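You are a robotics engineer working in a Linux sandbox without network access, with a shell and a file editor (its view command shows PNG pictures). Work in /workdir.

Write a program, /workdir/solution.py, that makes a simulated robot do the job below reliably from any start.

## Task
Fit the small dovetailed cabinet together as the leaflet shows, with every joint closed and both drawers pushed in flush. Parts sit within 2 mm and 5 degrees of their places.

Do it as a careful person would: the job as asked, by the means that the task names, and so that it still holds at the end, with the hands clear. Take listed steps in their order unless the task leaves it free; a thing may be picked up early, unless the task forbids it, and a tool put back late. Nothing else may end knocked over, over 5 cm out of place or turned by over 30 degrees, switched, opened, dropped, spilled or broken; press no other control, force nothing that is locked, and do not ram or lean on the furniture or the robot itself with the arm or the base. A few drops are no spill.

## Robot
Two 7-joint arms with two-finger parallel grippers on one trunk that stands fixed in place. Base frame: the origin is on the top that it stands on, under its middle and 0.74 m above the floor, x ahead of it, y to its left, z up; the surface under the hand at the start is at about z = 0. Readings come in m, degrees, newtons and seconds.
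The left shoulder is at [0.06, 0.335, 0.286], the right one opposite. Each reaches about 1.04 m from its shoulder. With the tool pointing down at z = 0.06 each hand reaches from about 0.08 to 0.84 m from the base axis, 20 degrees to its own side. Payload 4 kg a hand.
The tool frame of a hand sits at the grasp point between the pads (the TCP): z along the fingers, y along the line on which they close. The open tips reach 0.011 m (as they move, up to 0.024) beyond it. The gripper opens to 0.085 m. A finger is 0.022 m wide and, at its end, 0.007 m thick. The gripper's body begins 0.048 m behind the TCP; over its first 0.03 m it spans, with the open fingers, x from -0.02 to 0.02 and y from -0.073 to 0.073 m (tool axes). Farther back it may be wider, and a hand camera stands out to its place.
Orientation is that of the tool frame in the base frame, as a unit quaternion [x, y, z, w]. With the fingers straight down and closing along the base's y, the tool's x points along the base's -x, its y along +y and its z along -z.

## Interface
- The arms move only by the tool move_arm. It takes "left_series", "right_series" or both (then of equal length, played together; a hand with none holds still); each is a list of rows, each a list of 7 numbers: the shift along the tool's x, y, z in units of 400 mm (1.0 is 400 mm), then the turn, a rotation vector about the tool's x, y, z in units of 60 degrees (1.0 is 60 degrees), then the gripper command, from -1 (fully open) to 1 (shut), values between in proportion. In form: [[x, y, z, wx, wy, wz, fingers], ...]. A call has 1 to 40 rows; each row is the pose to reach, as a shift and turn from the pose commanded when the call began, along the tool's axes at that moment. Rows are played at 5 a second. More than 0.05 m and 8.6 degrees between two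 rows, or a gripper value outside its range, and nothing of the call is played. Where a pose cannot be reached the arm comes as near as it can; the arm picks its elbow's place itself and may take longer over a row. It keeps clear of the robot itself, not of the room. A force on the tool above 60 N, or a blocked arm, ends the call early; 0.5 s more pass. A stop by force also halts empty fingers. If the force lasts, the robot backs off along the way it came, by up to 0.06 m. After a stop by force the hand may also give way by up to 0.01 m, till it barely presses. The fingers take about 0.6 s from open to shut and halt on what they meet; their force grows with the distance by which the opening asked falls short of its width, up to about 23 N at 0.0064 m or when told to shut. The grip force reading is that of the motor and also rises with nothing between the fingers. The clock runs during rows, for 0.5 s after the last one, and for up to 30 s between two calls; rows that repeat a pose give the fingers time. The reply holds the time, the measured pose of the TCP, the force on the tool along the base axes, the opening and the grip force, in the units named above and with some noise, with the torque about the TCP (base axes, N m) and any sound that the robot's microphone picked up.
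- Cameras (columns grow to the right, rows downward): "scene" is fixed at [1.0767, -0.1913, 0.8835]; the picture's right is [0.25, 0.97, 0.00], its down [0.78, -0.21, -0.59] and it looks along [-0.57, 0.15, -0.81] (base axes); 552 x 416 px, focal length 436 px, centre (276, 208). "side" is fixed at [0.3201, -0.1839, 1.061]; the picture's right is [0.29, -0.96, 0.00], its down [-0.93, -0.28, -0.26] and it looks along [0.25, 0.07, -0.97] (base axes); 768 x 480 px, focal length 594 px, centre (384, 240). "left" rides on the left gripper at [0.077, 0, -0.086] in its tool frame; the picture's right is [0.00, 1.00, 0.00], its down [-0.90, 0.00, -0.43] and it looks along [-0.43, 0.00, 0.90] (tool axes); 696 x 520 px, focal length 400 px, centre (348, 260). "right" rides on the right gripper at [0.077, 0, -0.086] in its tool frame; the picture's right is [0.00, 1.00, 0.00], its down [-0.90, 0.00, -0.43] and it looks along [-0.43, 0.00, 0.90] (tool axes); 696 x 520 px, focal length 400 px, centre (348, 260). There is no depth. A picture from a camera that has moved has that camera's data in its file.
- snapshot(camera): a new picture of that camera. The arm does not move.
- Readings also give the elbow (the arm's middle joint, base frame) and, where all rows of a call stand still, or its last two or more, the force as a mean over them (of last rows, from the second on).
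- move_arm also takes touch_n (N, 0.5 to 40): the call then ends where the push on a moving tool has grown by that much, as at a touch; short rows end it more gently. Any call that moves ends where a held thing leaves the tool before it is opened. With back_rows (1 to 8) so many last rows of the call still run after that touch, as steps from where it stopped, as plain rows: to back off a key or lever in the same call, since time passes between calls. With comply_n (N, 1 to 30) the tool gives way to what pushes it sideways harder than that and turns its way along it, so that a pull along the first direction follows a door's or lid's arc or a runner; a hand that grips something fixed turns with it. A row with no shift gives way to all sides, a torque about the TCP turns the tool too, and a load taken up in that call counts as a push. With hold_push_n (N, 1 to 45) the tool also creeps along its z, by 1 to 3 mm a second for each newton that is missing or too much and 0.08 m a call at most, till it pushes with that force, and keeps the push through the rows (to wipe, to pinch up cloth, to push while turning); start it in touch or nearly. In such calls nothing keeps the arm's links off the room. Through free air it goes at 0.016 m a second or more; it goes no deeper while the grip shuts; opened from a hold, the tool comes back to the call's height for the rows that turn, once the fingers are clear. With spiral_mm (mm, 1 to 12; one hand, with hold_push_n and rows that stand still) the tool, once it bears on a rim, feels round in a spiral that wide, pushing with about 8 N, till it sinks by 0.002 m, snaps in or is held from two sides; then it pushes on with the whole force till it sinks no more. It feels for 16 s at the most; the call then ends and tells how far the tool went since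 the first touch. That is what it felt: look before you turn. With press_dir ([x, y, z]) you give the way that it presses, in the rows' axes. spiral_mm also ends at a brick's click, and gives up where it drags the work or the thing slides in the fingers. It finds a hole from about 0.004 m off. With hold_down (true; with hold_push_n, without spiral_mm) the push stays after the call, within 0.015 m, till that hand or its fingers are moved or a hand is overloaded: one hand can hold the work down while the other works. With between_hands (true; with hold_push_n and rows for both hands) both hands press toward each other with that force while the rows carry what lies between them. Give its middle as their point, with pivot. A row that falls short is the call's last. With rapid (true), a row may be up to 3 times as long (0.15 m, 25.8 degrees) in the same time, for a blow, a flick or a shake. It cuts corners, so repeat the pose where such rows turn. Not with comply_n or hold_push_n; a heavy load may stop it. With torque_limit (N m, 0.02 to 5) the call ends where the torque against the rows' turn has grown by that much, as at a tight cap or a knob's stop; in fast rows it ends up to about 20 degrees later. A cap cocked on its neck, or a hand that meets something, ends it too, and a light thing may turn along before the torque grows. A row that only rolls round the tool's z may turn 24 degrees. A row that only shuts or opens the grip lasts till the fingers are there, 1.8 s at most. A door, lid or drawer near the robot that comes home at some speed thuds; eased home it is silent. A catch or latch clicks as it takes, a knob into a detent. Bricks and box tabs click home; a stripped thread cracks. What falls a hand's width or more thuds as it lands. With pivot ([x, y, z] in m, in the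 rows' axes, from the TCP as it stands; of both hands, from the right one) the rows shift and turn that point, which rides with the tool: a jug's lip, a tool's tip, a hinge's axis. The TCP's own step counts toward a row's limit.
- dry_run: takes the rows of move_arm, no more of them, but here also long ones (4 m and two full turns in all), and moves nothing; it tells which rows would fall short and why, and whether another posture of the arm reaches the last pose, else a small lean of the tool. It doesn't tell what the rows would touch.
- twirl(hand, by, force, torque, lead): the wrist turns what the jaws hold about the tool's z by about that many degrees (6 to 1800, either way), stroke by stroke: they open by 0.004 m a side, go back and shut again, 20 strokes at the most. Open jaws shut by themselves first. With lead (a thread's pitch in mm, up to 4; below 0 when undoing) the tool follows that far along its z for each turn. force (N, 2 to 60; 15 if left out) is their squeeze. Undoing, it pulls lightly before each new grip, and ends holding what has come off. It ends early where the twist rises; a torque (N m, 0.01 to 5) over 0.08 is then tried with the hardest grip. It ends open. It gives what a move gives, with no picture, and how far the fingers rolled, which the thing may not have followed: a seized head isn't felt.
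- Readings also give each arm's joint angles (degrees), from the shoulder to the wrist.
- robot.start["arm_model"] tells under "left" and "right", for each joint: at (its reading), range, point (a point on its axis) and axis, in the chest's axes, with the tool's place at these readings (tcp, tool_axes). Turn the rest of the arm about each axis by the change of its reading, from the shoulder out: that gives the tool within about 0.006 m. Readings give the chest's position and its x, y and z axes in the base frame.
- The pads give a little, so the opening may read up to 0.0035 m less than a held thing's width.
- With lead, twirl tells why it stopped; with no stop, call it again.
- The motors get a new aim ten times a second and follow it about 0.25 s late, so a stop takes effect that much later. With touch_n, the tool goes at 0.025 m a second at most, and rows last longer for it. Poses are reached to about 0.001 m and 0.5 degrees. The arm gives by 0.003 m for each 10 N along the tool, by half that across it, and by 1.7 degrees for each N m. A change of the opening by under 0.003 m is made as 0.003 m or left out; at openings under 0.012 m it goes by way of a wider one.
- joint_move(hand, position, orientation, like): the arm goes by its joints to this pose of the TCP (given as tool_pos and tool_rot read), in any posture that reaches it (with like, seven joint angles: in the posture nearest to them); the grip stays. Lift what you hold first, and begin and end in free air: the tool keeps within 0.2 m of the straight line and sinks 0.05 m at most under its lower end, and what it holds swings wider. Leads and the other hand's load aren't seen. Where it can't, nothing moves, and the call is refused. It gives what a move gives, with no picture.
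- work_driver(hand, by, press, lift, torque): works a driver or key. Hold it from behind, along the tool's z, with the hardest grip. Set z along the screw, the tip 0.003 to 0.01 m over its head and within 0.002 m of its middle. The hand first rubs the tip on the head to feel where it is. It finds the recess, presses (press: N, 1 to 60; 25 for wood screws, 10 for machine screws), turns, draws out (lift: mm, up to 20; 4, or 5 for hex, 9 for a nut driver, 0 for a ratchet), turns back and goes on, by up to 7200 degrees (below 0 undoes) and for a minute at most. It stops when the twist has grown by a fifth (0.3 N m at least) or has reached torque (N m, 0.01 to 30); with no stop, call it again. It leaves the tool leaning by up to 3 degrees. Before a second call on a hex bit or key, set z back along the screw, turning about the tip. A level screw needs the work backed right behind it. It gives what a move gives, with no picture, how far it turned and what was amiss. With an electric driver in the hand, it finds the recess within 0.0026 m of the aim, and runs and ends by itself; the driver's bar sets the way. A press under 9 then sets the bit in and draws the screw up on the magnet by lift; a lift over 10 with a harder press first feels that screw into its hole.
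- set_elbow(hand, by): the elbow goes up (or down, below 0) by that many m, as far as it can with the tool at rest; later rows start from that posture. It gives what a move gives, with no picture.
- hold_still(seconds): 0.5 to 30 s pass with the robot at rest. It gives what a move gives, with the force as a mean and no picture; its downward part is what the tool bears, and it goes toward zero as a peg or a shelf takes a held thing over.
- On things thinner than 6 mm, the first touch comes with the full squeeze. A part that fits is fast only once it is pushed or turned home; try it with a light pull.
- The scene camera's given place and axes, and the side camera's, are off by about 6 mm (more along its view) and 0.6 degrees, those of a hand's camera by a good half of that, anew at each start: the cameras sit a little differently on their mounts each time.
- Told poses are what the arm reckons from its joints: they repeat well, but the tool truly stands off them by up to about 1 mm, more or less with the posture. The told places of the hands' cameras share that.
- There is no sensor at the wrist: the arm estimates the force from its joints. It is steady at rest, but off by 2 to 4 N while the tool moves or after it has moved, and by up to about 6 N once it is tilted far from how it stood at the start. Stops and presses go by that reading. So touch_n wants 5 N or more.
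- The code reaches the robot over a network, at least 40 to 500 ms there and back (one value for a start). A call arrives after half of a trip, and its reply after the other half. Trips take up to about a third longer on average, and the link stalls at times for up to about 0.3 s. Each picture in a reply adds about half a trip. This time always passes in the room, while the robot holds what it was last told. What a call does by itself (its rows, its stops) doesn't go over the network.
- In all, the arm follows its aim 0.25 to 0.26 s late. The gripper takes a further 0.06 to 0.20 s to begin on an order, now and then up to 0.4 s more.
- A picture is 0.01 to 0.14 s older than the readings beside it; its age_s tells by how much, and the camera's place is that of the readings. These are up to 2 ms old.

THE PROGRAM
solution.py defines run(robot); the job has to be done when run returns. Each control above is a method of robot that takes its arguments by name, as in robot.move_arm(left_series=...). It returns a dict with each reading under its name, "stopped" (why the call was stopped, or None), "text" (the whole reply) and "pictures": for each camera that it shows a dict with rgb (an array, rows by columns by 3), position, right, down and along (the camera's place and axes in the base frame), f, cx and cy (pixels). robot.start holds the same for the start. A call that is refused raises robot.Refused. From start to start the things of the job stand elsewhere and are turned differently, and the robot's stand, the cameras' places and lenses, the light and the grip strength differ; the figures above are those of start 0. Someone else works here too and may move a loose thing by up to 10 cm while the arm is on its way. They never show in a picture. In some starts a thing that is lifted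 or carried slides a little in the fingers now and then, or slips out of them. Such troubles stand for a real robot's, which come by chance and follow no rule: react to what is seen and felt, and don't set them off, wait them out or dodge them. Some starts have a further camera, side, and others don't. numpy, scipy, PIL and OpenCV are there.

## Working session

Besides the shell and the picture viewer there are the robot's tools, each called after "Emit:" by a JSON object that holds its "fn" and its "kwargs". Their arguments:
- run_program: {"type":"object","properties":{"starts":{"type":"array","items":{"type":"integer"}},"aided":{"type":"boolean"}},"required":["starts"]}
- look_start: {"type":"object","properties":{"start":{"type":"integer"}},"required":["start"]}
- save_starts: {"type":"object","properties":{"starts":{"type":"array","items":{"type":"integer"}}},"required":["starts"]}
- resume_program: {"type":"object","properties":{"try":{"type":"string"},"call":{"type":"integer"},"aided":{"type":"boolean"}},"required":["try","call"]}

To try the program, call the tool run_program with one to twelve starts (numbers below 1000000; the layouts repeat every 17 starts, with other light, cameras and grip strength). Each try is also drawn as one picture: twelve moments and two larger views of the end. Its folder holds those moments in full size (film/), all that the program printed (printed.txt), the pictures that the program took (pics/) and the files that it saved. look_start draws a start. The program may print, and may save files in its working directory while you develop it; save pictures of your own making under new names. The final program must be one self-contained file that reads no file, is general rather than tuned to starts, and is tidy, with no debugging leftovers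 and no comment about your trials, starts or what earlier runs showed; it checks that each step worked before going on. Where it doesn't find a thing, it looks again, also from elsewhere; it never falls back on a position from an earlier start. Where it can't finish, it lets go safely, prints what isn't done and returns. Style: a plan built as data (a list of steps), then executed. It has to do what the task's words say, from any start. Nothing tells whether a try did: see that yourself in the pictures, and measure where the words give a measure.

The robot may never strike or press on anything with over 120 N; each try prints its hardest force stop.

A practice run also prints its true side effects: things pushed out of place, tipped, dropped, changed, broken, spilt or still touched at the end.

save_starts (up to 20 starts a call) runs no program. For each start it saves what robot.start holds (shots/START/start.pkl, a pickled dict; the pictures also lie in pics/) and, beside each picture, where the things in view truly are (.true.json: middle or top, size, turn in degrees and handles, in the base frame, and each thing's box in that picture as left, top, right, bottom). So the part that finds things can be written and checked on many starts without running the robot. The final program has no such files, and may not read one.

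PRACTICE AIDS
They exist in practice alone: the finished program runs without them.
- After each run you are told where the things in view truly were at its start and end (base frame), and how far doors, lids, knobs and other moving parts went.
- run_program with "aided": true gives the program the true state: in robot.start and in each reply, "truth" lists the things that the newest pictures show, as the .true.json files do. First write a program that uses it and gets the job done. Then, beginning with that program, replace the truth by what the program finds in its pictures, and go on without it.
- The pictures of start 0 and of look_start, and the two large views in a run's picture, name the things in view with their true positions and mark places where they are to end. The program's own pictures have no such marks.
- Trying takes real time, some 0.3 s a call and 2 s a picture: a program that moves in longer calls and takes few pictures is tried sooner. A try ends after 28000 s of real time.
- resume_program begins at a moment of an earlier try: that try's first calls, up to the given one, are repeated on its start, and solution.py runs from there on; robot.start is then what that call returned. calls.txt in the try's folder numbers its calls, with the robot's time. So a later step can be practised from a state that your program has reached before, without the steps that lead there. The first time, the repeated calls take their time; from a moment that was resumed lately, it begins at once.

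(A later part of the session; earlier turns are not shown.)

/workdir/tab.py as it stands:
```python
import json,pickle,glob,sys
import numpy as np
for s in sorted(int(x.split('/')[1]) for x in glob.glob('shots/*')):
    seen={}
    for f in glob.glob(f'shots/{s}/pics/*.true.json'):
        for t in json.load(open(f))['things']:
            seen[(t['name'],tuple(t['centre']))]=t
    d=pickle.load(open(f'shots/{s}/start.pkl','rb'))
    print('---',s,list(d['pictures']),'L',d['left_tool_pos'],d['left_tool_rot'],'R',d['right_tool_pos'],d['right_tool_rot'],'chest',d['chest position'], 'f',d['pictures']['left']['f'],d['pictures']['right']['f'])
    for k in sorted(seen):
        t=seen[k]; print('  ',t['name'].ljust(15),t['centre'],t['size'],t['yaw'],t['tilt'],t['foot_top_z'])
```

View /tmp/a.png

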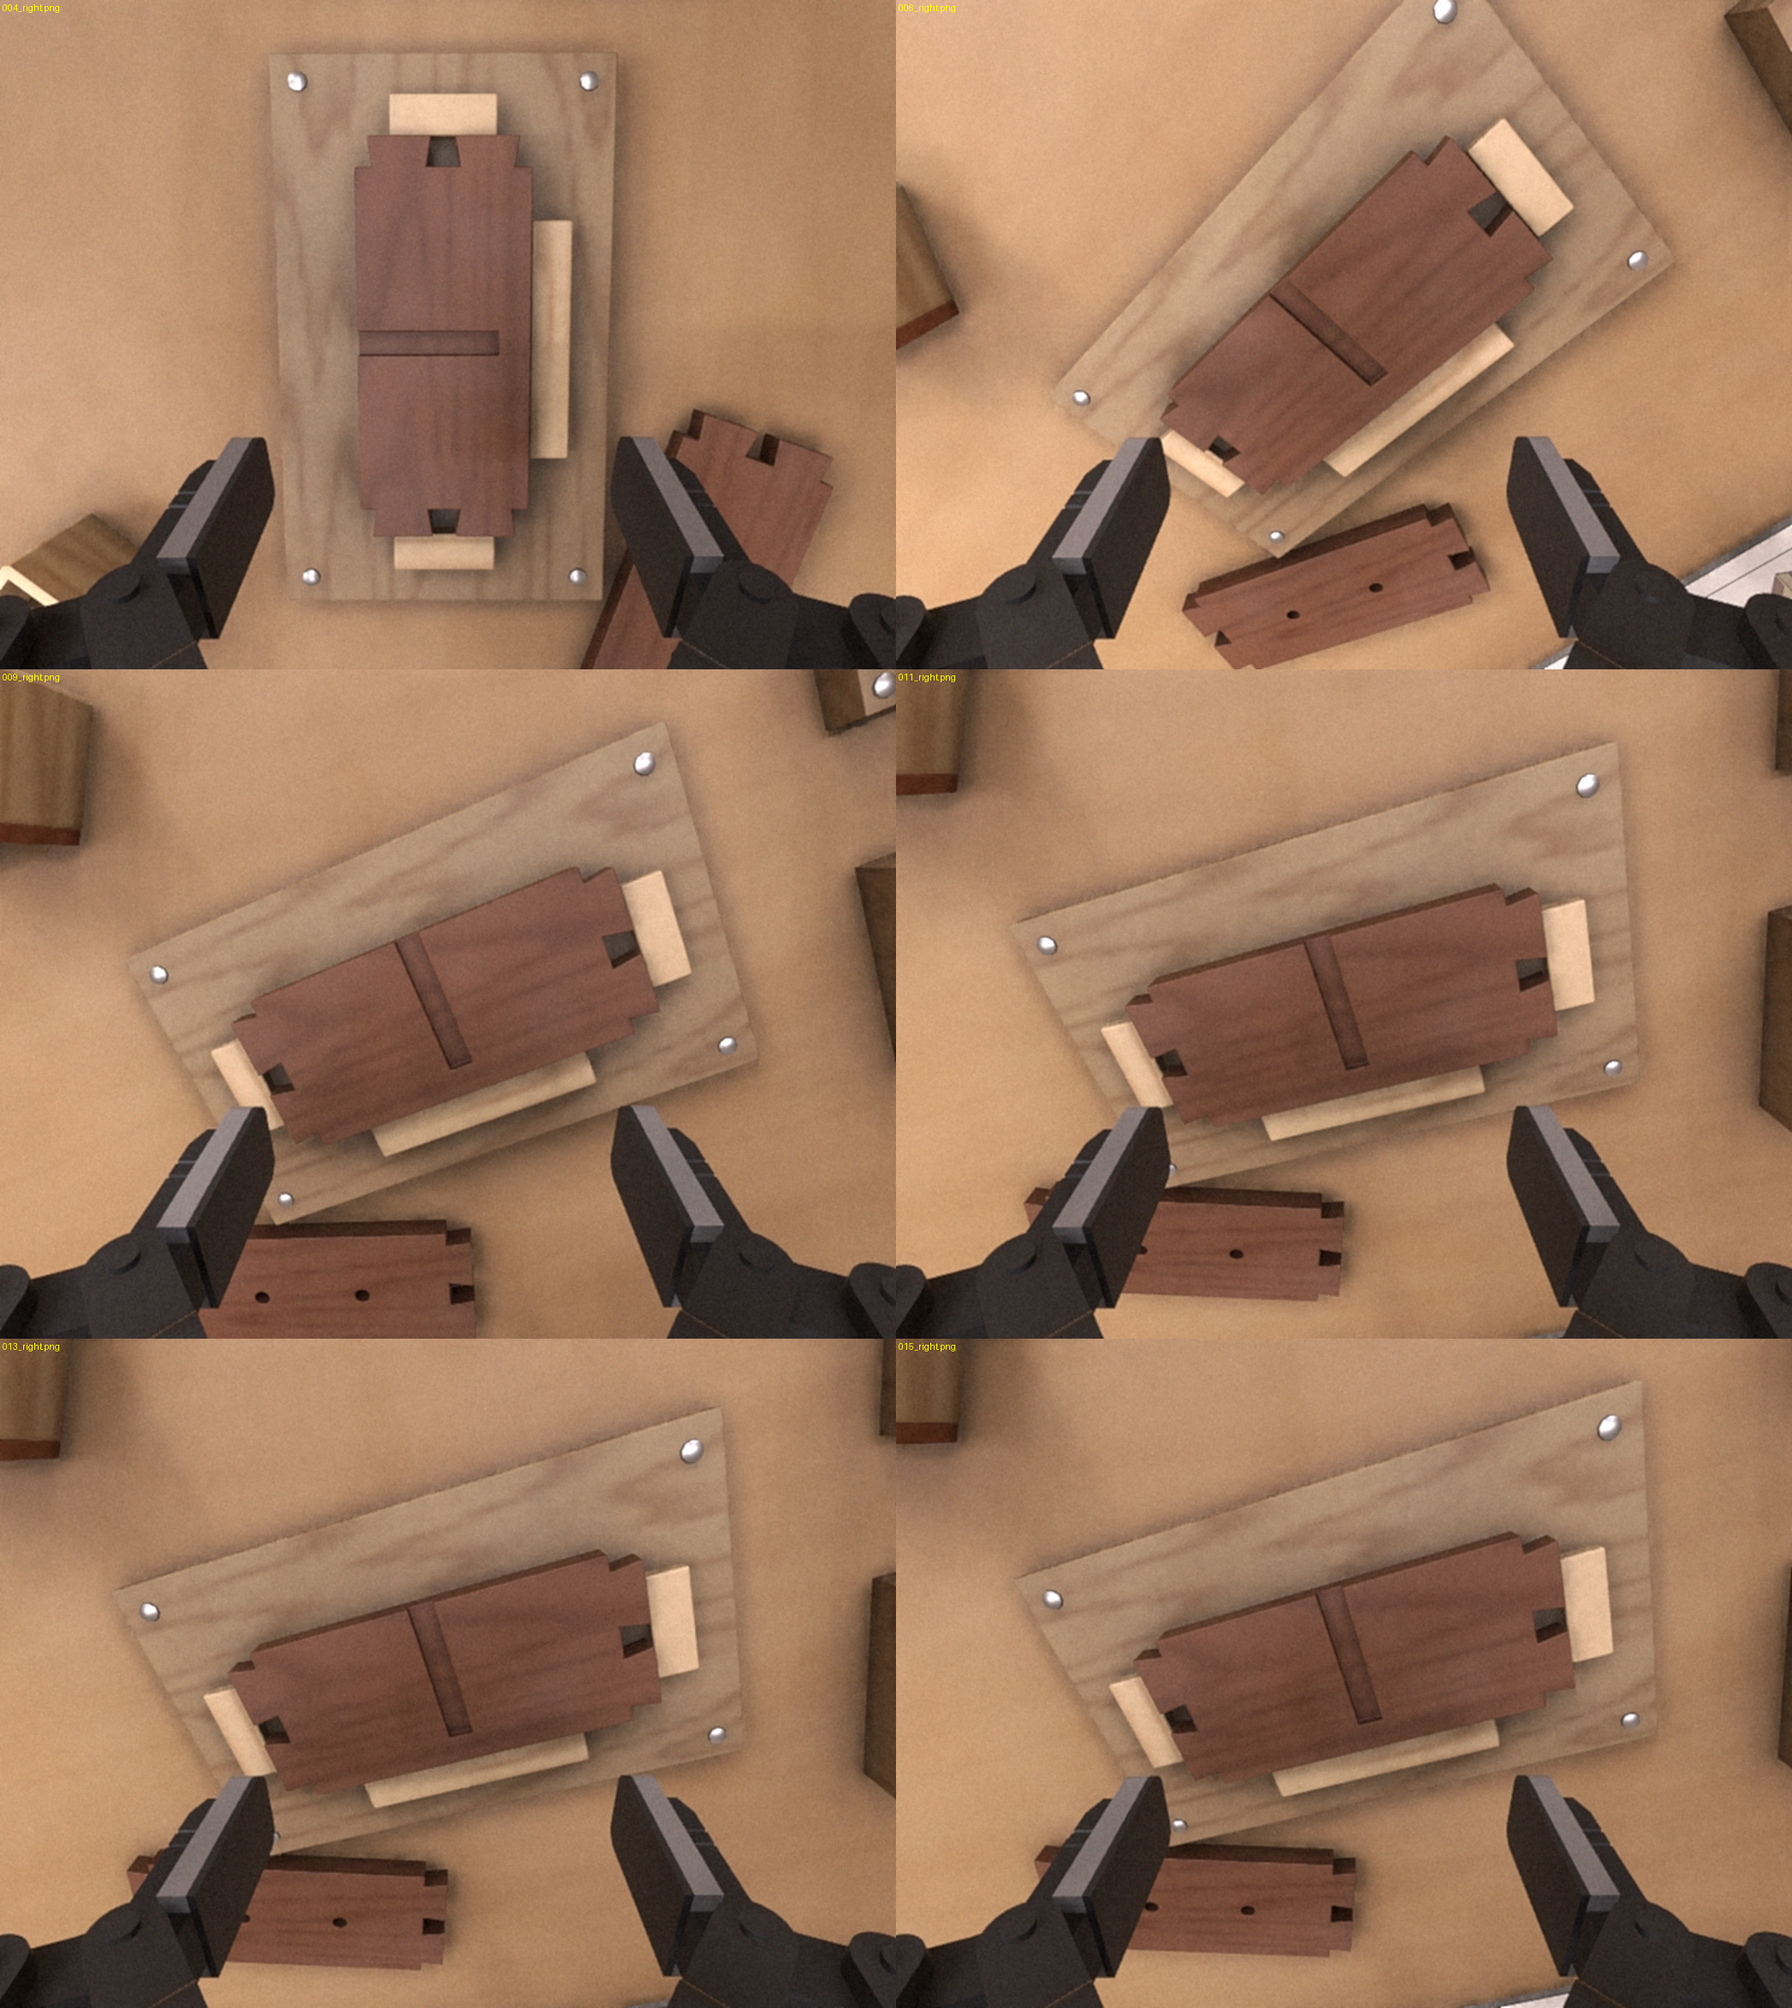

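View /tmp/b.png

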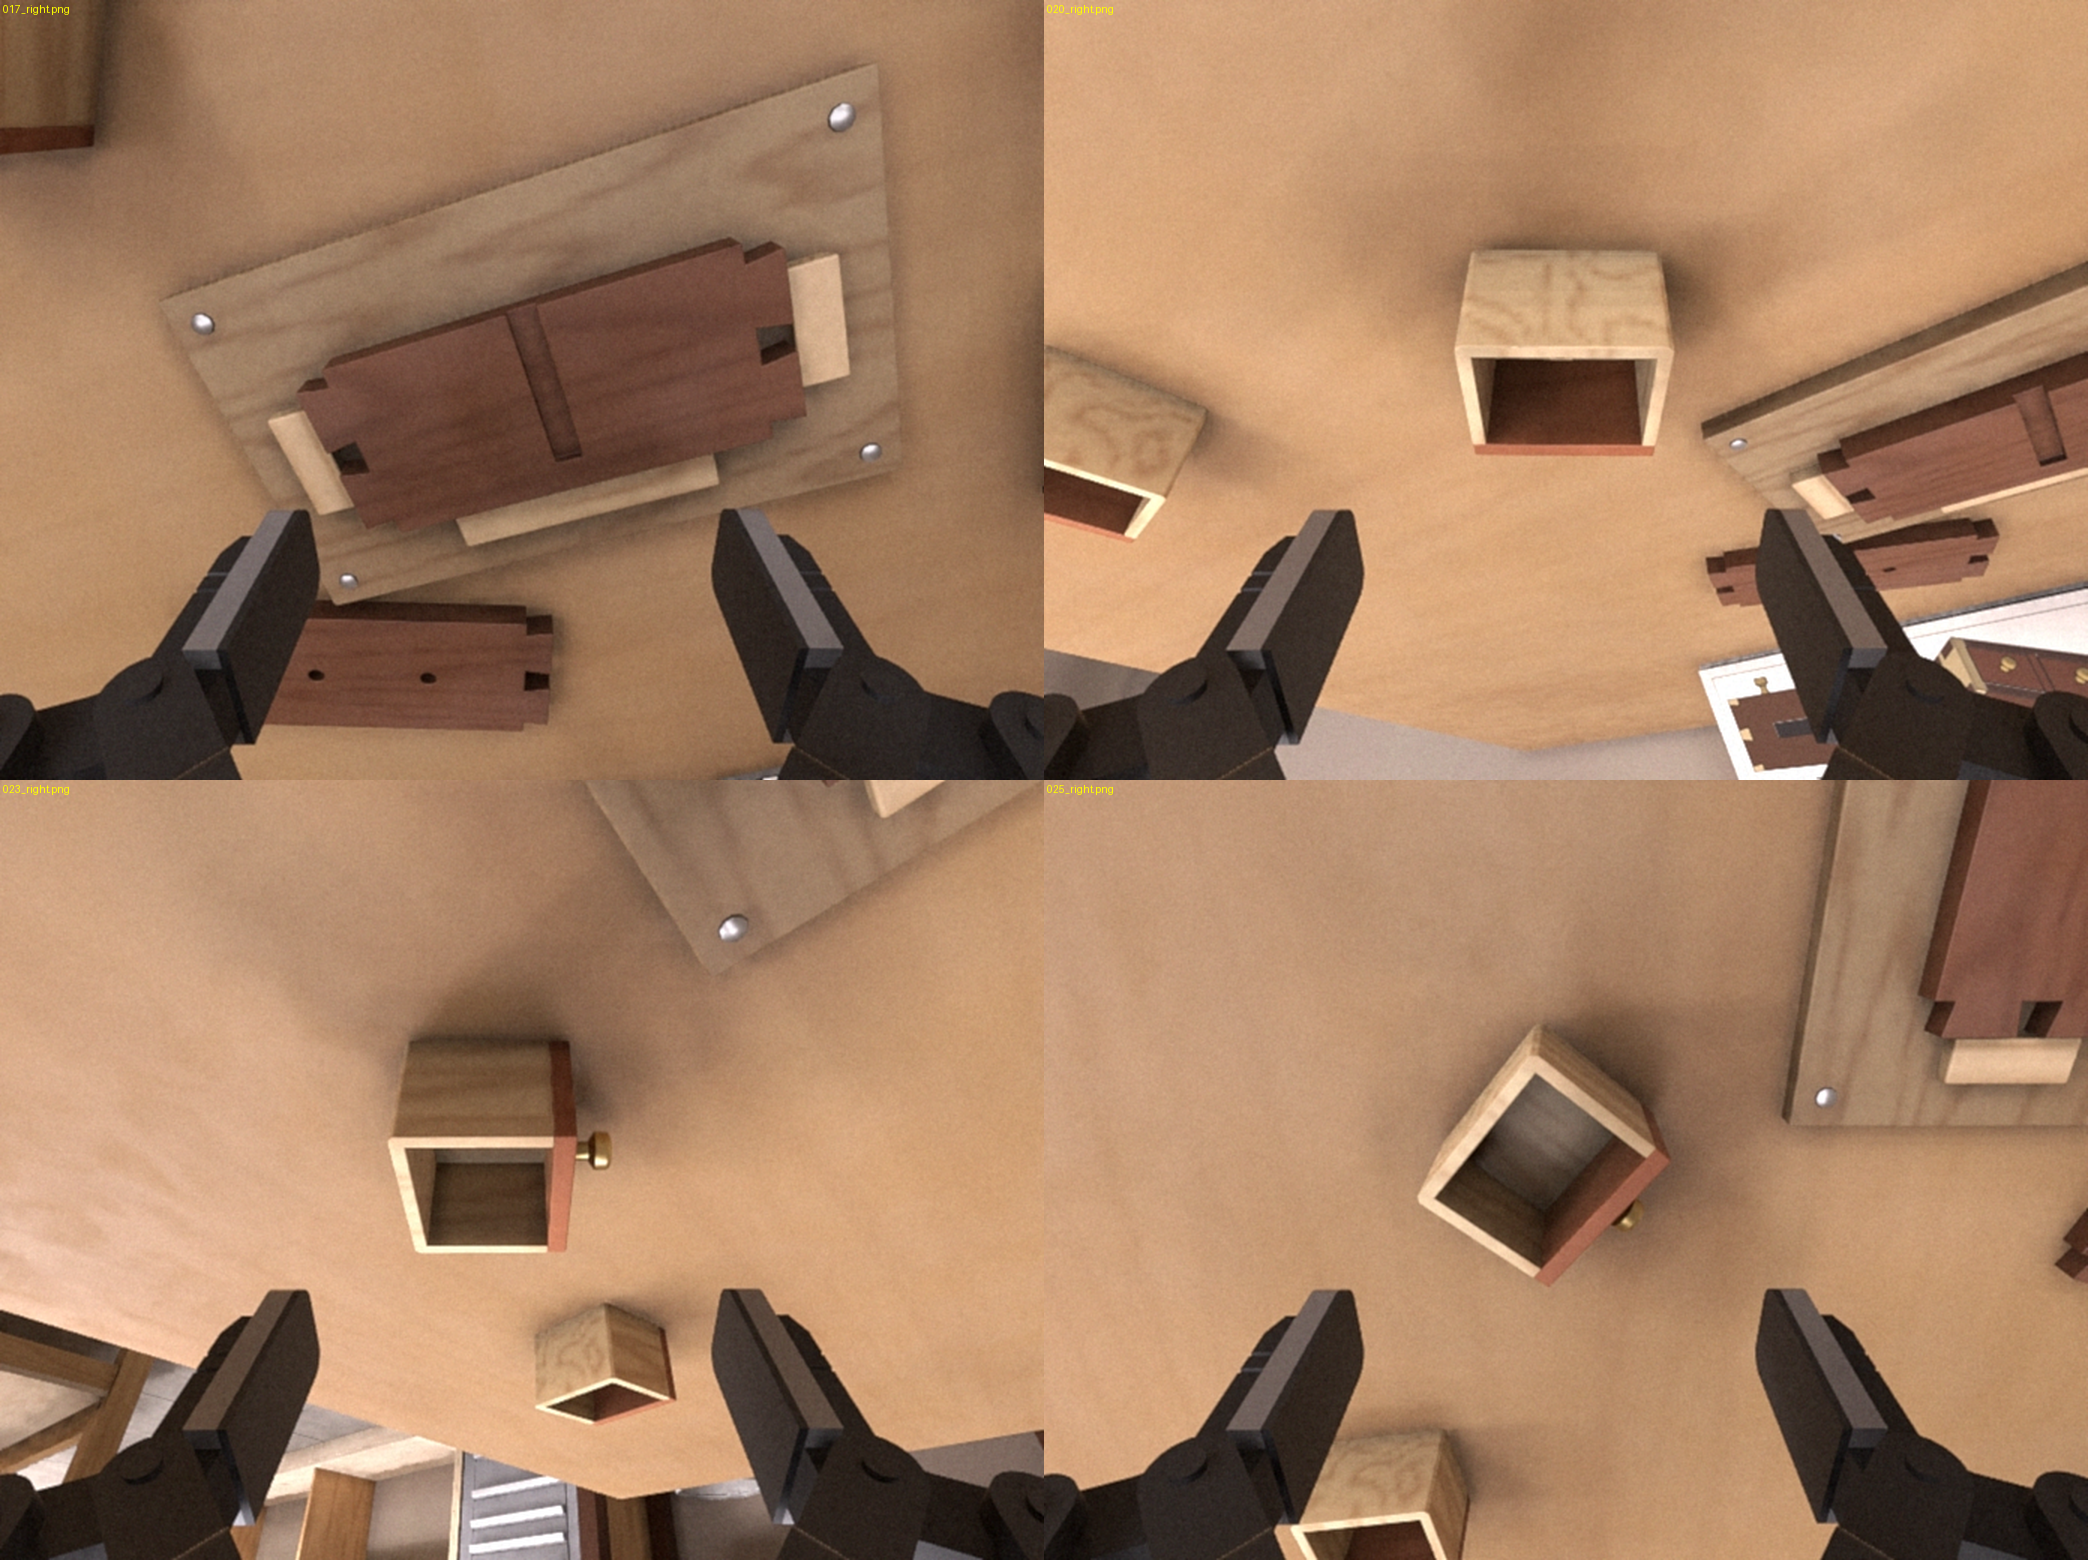

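View /tmp/c.png

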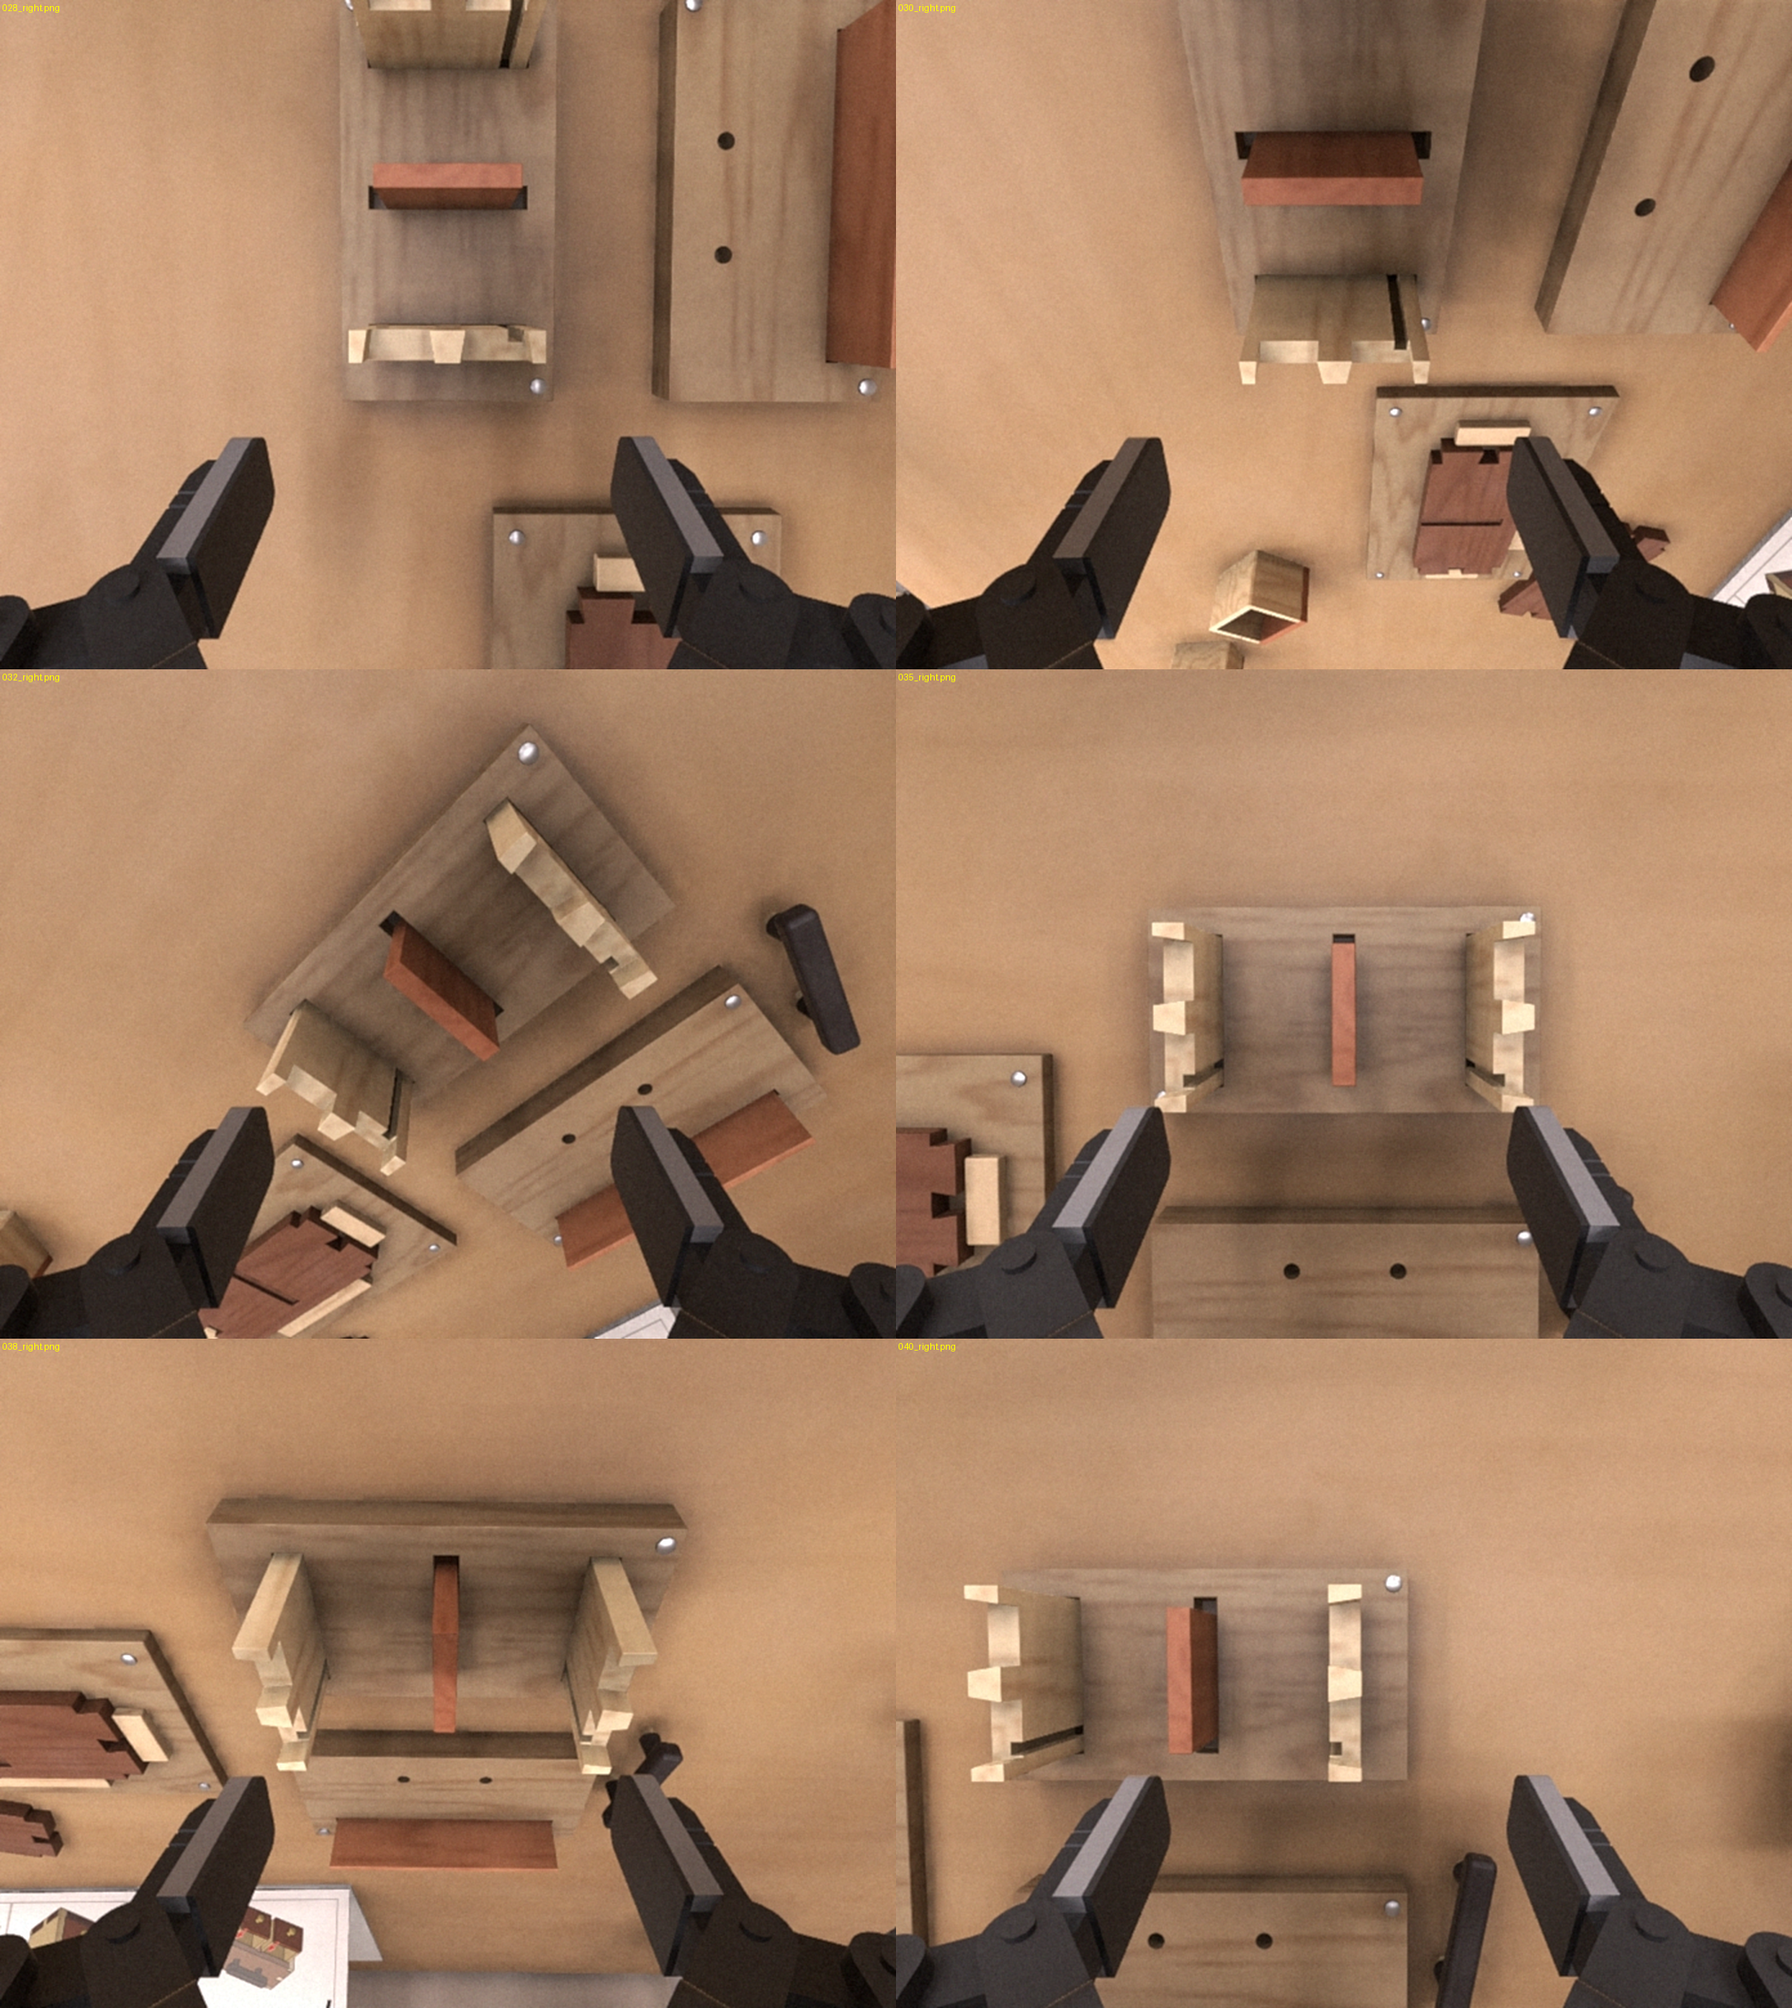

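View /tmp/d.png

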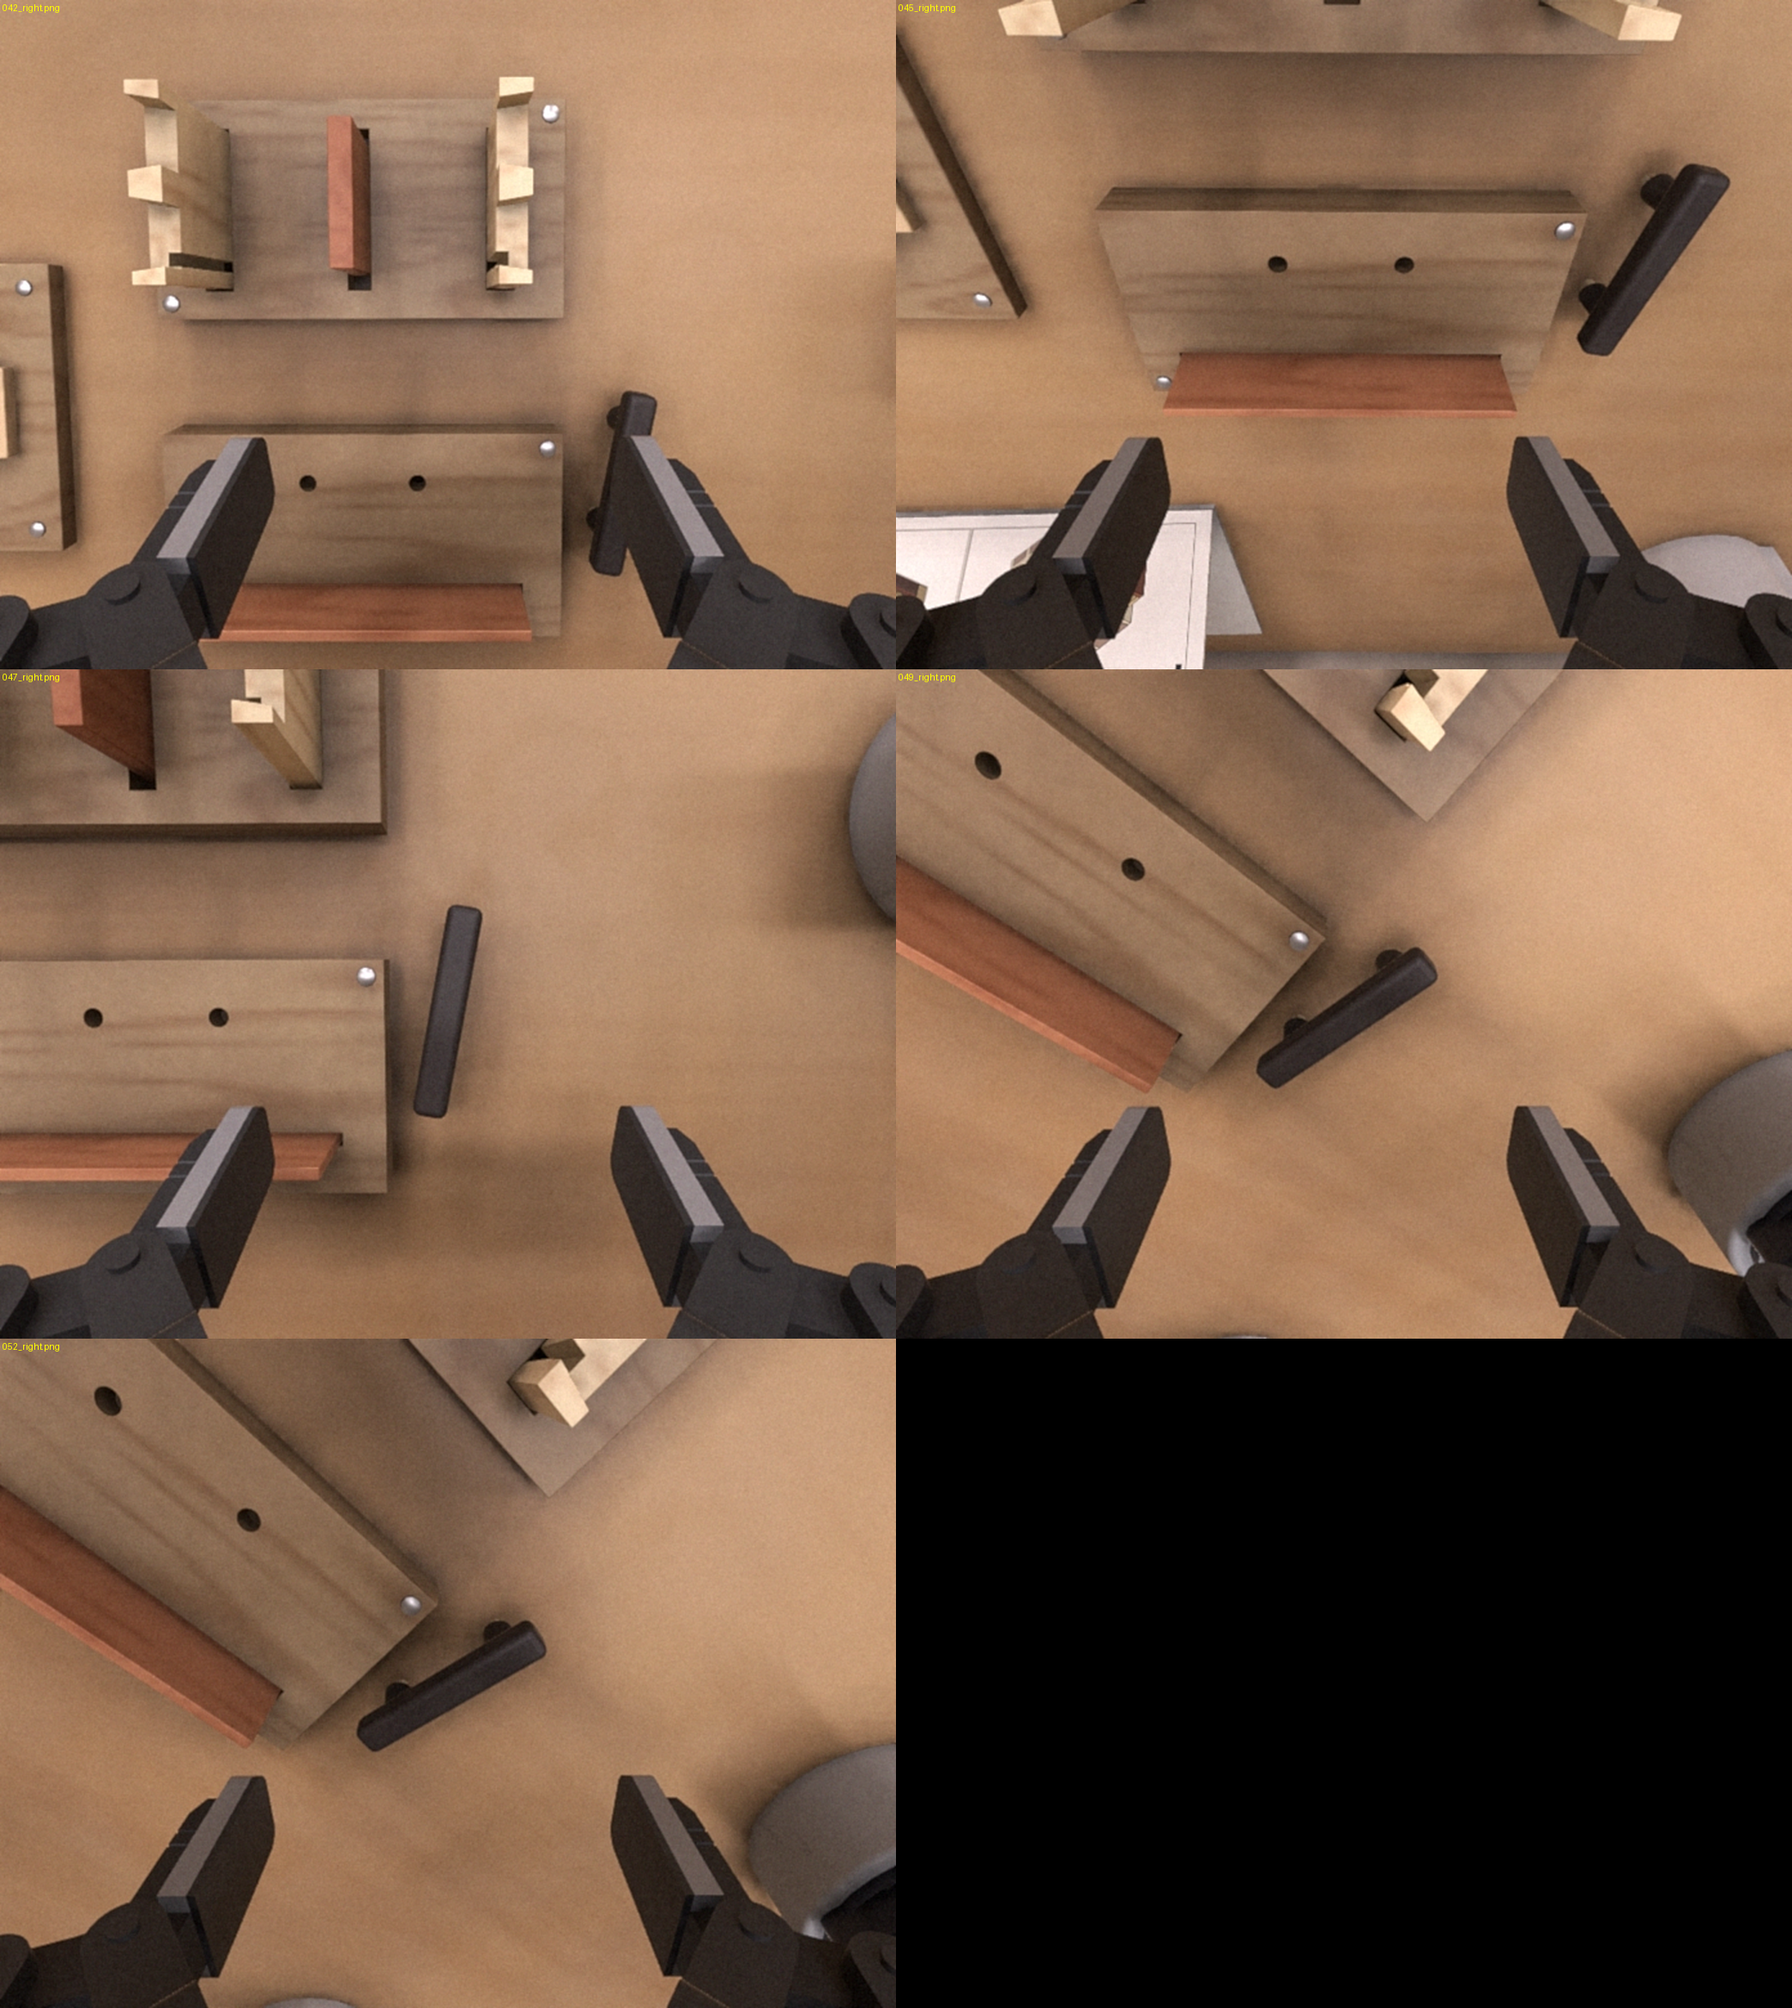

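Emit:
{"fn": "save_starts", "kwargs": {"starts": [17,18,19,25,33,34,50,101,1000,54321,777777]}}

```text
shots/17: start.pkl, pics/000_scene.true.json, pics/000_right.true.json, pics/000_left.true.json, pics/000_side.true.json
shots/18: start.pkl, pics/000_scene.true.json, pics/000_right.true.json, pics/000_left.true.json, pics/000_side.true.json
shots/19: start.pkl, pics/000_scene.true.json, pics/000_right.true.json, pics/000_left.true.json, pics/000_side.true.json
shots/25: start.pkl, pics/000_scene.true.json, pics/000_right.true.json, pics/000_left.true.json, pics/000_side.true.json
shots/33: start.pkl, pics/000_scene.true.json, pics/000_right.true.json, pics/000_left.true.json, pics/000_side.true.json
shots/34: start.pkl, pics/000_scene.true.json, pics/000_right.true.json, pics/000_left.true.json, pics/000_side.true.json
shots/50: start.pkl, pics/000_scene.true.json, pics/000_right.true.json, pics/000_left.true.json, pics/000_side.true.json
shots/101: start.pkl, pics/000_scene.true.json, pics/000_right.true.json, pics/000_left.true.json, pics/000_side.true.json
shots/1000: start.pkl, pics/000_scene.true.json, pics/000_right.true.json, pics/000_left.true.json, pics/000_side.true.json
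shots/54321: start.pkl, pics/000_scene.true.json, pics/000_right.true.json, pics/000_left.true.json, pics/000_side.true.json
shots/777777: start.pkl, pics/000_scene.true.json, pics/000_right.true.json, pics/000_left.true.json, pics/000_side.true.json
```

```bash
cd /workdir; python3 tab.py | awk '/^--- /{p=($2>16)} p' | grep -E '^---|top|handle|bottom' | cut -c1-150
```

```text
--- 17 ['scene', 'right', 'left', 'side'] L [0.4177, 0.1923, 0.3327] [0.0, 1.0, 0.0, 0.0] R [0.4251, -0.1758, 0.353] [0.001, 1.0, 0.0, 0.001] chest [0
   cabinet bottom  [0.53, 0.045, 0.014] [0.14, 0.06, 0.01] 0.0 0 [0.009, 0.019]
   cabinet handle  [0.198, 0.071, 0.015] [0.072, 0.012, 0.029] -100.0 0 [0.0, 0.029]
   cabinet top     [0.632, 0.143, 0.005] [0.14, 0.06, 0.01] 161.0 0 [0.0, 0.01]
--- 18 ['scene', 'right', 'left', 'side'] L [0.5428, 0.0229, 0.2992] [0.0, 1.0, 0.0, 0.0] R [0.4549, -0.4315, 0.2852] [0.0, 1.0, 0.001, 0.0] chest [0.
   cabinet handle  [0.222, 0.09, 0.015] [0.072, 0.012, 0.029] -165.0 0 [0.0, 0.029]
   cabinet top     [0.015, -0.149, 0.005] [0.14, 0.06, 0.01] -123.0 0 [0.0, 0.01]
--- 19 ['scene', 'right', 'left', 'side'] L [0.5423, 0.0428, 0.3299] [-0.001, 1.0, -0.001, 0.0] R [0.3767, -0.2631, 0.3468] [-0.001, 1.0, 0.0, 0.001] 
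   cabinet bottom  [0.295, -0.03, 0.014] [0.14, 0.06, 0.01] -90.0 0 [0.009, 0.019]
   cabinet handle  [0.276, 0.333, 0.015] [0.072, 0.012, 0.029] -65.0 0 [0.0, 0.029]
   cabinet top     [0.387, -0.19, 0.005] [0.14, 0.06, 0.01] 30.0 0 [0.0, 0.01]
--- 25 ['scene', 'right', 'left', 'side'] L [0.4175, 0.1933, 0.3128] [0.0, 1.0, 0.0, 0.0] R [0.4336, -0.1531, 0.3539] [0.0, 1.0, 0.001, 0.001] chest [
   cabinet bottom  [0.58, -0.005, 0.014] [0.14, 0.06, 0.01] 0.0 0 [0.009, 0.019]
   cabinet handle  [0.451, -0.097, 0.015] [0.072, 0.012, 0.029] -70.0 0 [0.0, 0.029]
   cabinet top     [0.936, -0.066, 0.005] [0.14, 0.06, 0.01] -99.0 0 [0.0, 0.01]
--- 33 ['scene', 'right', 'left', 'side'] L [0.5394, 0.0668, 0.3531] [0.001, 1.0, -0.001, 0.0] R [0.4539, -0.2999, 0.3251] [0.002, 1.0, 0.0, 0.0] ches
   cabinet bottom  [0.345, 0.07, 0.014] [0.14, 0.06, 0.01] -90.0 0 [0.009, 0.019]
   cabinet handle  [0.43, 0.017, 0.009] [0.072, 0.012, 0.029] -53.0 103 [0.0, 0.018]
   cabinet top     [0.319, -0.148, 0.005] [0.14, 0.06, 0.01] -1.0 0 [0.0, 0.01]
--- 34 ['scene', 'right', 'left', 'side'] L [0.4173, 0.1913, 0.2986] [0.0, 1.0, 0.0, 0.0] R [0.425, -0.176, 0.326] [0.0, 1.0, 0.0, 0.0] chest [-0.0, 0
   cabinet bottom  [0.53, 0.045, 0.014] [0.14, 0.06, 0.01] 0.0 0 [0.009, 0.019]
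   cabinet handle  [0.198, 0.071, 0.015] [0.072, 0.012, 0.029] -100.0 0 [0.0, 0.029]
   cabinet top     [0.632, 0.143, 0.005] [0.14, 0.06, 0.01] 161.0 0 [0.0, 0.01]
--- 50 ['scene', 'right', 'left', 'side'] L [0.5403, 0.0565, 0.3084] [0.0, 1.0, 0.0, -0.001] R [0.4346, -0.3268, 0.2616] [0.001, 1.0, 0.0, 0.0] chest 
   cabinet bottom  [0.345, 0.07, 0.014] [0.14, 0.06, 0.01] -90.0 0 [0.009, 0.019]
   cabinet handle  [0.43, 0.017, 0.009] [0.072, 0.012, 0.029] -53.0 103 [0.0, 0.018]
   cabinet top     [0.319, -0.148, 0.005] [0.14, 0.06, 0.01] -1.0 0 [0.0, 0.01]
--- 101 ['scene', 'right', 'left', 'side'] L [0.539, 0.0669, 0.3406] [0.0, 1.0, 0.0, -0.001] R [0.4641, -0.3493, 0.3001] [0.001, 1.0, 0.0, 0.001] ches
   cabinet bottom  [0.345, 0.07, 0.014] [0.14, 0.06, 0.01] -90.0 0 [0.009, 0.019]
   cabinet handle  [0.43, 0.017, 0.009] [0.072, 0.012, 0.029] -53.0 103 [0.0, 0.018]
   cabinet top     [0.319, -0.148, 0.005] [0.14, 0.06, 0.01] -1.0 0 [0.0, 0.01]
--- 1000 ['scene', 'right', 'left', 'side'] L [0.5397, 0.0603, 0.3026] [0.001, 1.0, 0.0, 0.0] R [0.3901, -0.3779, 0.3229] [0.0, 1.0, 0.0, 0.0] chest [
   cabinet bottom  [0.245, -0.03, 0.014] [0.14, 0.06, 0.01] -90.0 0 [0.009, 0.019]
   cabinet handle  [0.087, -0.095, 0.015] [0.072, 0.012, 0.029] -113.0 0 [0.0, 0.029]
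   cabinet top     [0.118, -0.128, 0.005] [0.14, 0.06, 0.01] -119.0 0 [0.0, 0.01]
--- 54321 ['scene', 'right', 'left', 'side'] L [0.4377, 0.1395, 0.3107] [0.001, 1.0, 0.0, 0.0] R [0.4239, -0.1772, 0.2921] [-0.002, 1.0, -0.001, 0.0] 
   cabinet bottom  [0.295, 0.07, 0.014] [0.14, 0.06, 0.01] -90.0 0 [0.009, 0.019]
   cabinet handle  [0.177, 0.019, 0.015] [0.072, 0.012, 0.029] -22.0 0 [0.0, 0.029]
   cabinet top     [0.352, -0.079, 0.005] [0.14, 0.06, 0.01] -160.0 0 [0.0, 0.01]
--- 777777 ['scene', 'right', 'left', 'side'] L [0.3753, 0.0259, 0.2642] [0.0, 1.0, 0.0, 0.0] R [0.4762, -0.3397, 0.3048] [0.001, 1.0, -0.001, 0.001] 
   cabinet bottom  [0.295, -0.03, 0.014] [0.14, 0.06, 0.01] -90.0 0 [0.009, 0.019]
   cabinet handle  [0.163, -0.091, 0.015] [0.072, 0.012, 0.029] 151.0 0 [0.0, 0.029]
   cabinet top     [0.392, -0.114, 0.005] [0.14, 0.06, 0.01] 85.0 0 [0.0, 0.01]
```

```bash
cd /workdir; cat > dev/geo0.py <<'E'
# measuring tools (development only)
import numpy as np, cv2, json, glob
from scipy.spatial.transform import Rotation as Rot
def load(path):
    d=json.load(open(path.replace('.png','.json')))
    d['rgb']=cv2.imread(path)[:,:,::-1].copy()
    return d
def cam(d):
    R=Rot.from_matrix(np.array([d['right'],d['down'],d['along']]).T).as_matrix()
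    return R,np.array(d['position'])
def proj(d,P):
    R,p=cam(d); q=(np.array(P)-p)@R
    return q[...,:2]/q[...,2:]*d['f']+[d['cx']-.5,d['cy']-.5]
def rect(d,o,u,v,ur,vr,s=10):
    """rectified view of plane o+u*a+v*b (mm ranges), s px per mm"""
    a=np.arange(ur[0]*s,ur[1]*s)/s; b=np.arange(vr[1]*s,vr[0]*s,-1)/s
    A,B=np.meshgrid(a,b)
    P=np.array(o)+(A[...,None]*np.array(u)+B[...,None]*np.array(v))/1000
    m=proj(d,P).astype(np.float32)
    im=cv2.remap(d['rgb'],m[...,0],m[...,1],cv2.INTER_CUBIC)[:,:,::-1].copy()
    for x in range(int(np.ceil(ur[0]/10))*10,ur[1],10):
        X=int((x-ur[0])*s); im[::4,X]=(0,255,0); cv2.putText(im,str(x),(X+2,12),0,.4,(0,255,255))
    for y in range(int(np.ceil(vr[0]/10))*10+10,vr[1],10):
        Y=int((vr[1]-y)*s); im[Y,::4]=(0,255,0); cv2.putText(im,str(y),(2,Y-2),0,.4,(0,255,255))
    return im
E
cat > /tmp/t.py <<'E'
import sys; sys.path.insert(0,'/workdir/dev')
from geo0 import *
P='runs/004_start0/pics/'
a=rect(load(P+'004_right.png'),[0.53,0.045,0.019],[1,0,0],[0,1,0],(-105,105),(-70,70),4)
b=rect(load(P+'004_right.png'),[0.53,0.045,0.009],[1,0,0],[0,1,0],(-105,105),(-70,70),4)
c=rect(load(P+'035_right.png'),[0.3,-0.035,0.016],[1,0,0],[0,1,0],(-105,105),(-70,70),4)
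d=rect(load(P+'045_right.png'),[0.3,0.09,0.016],[1,0,0],[0,1,0],(-105,105),(-70,70),4)
cv2.imwrite('/tmp/a.png',np.vstack([np.hstack([a,b]),np.hstack([c,d])]))
E
python3 /tmp/t.py
```

```text
(no output)
```

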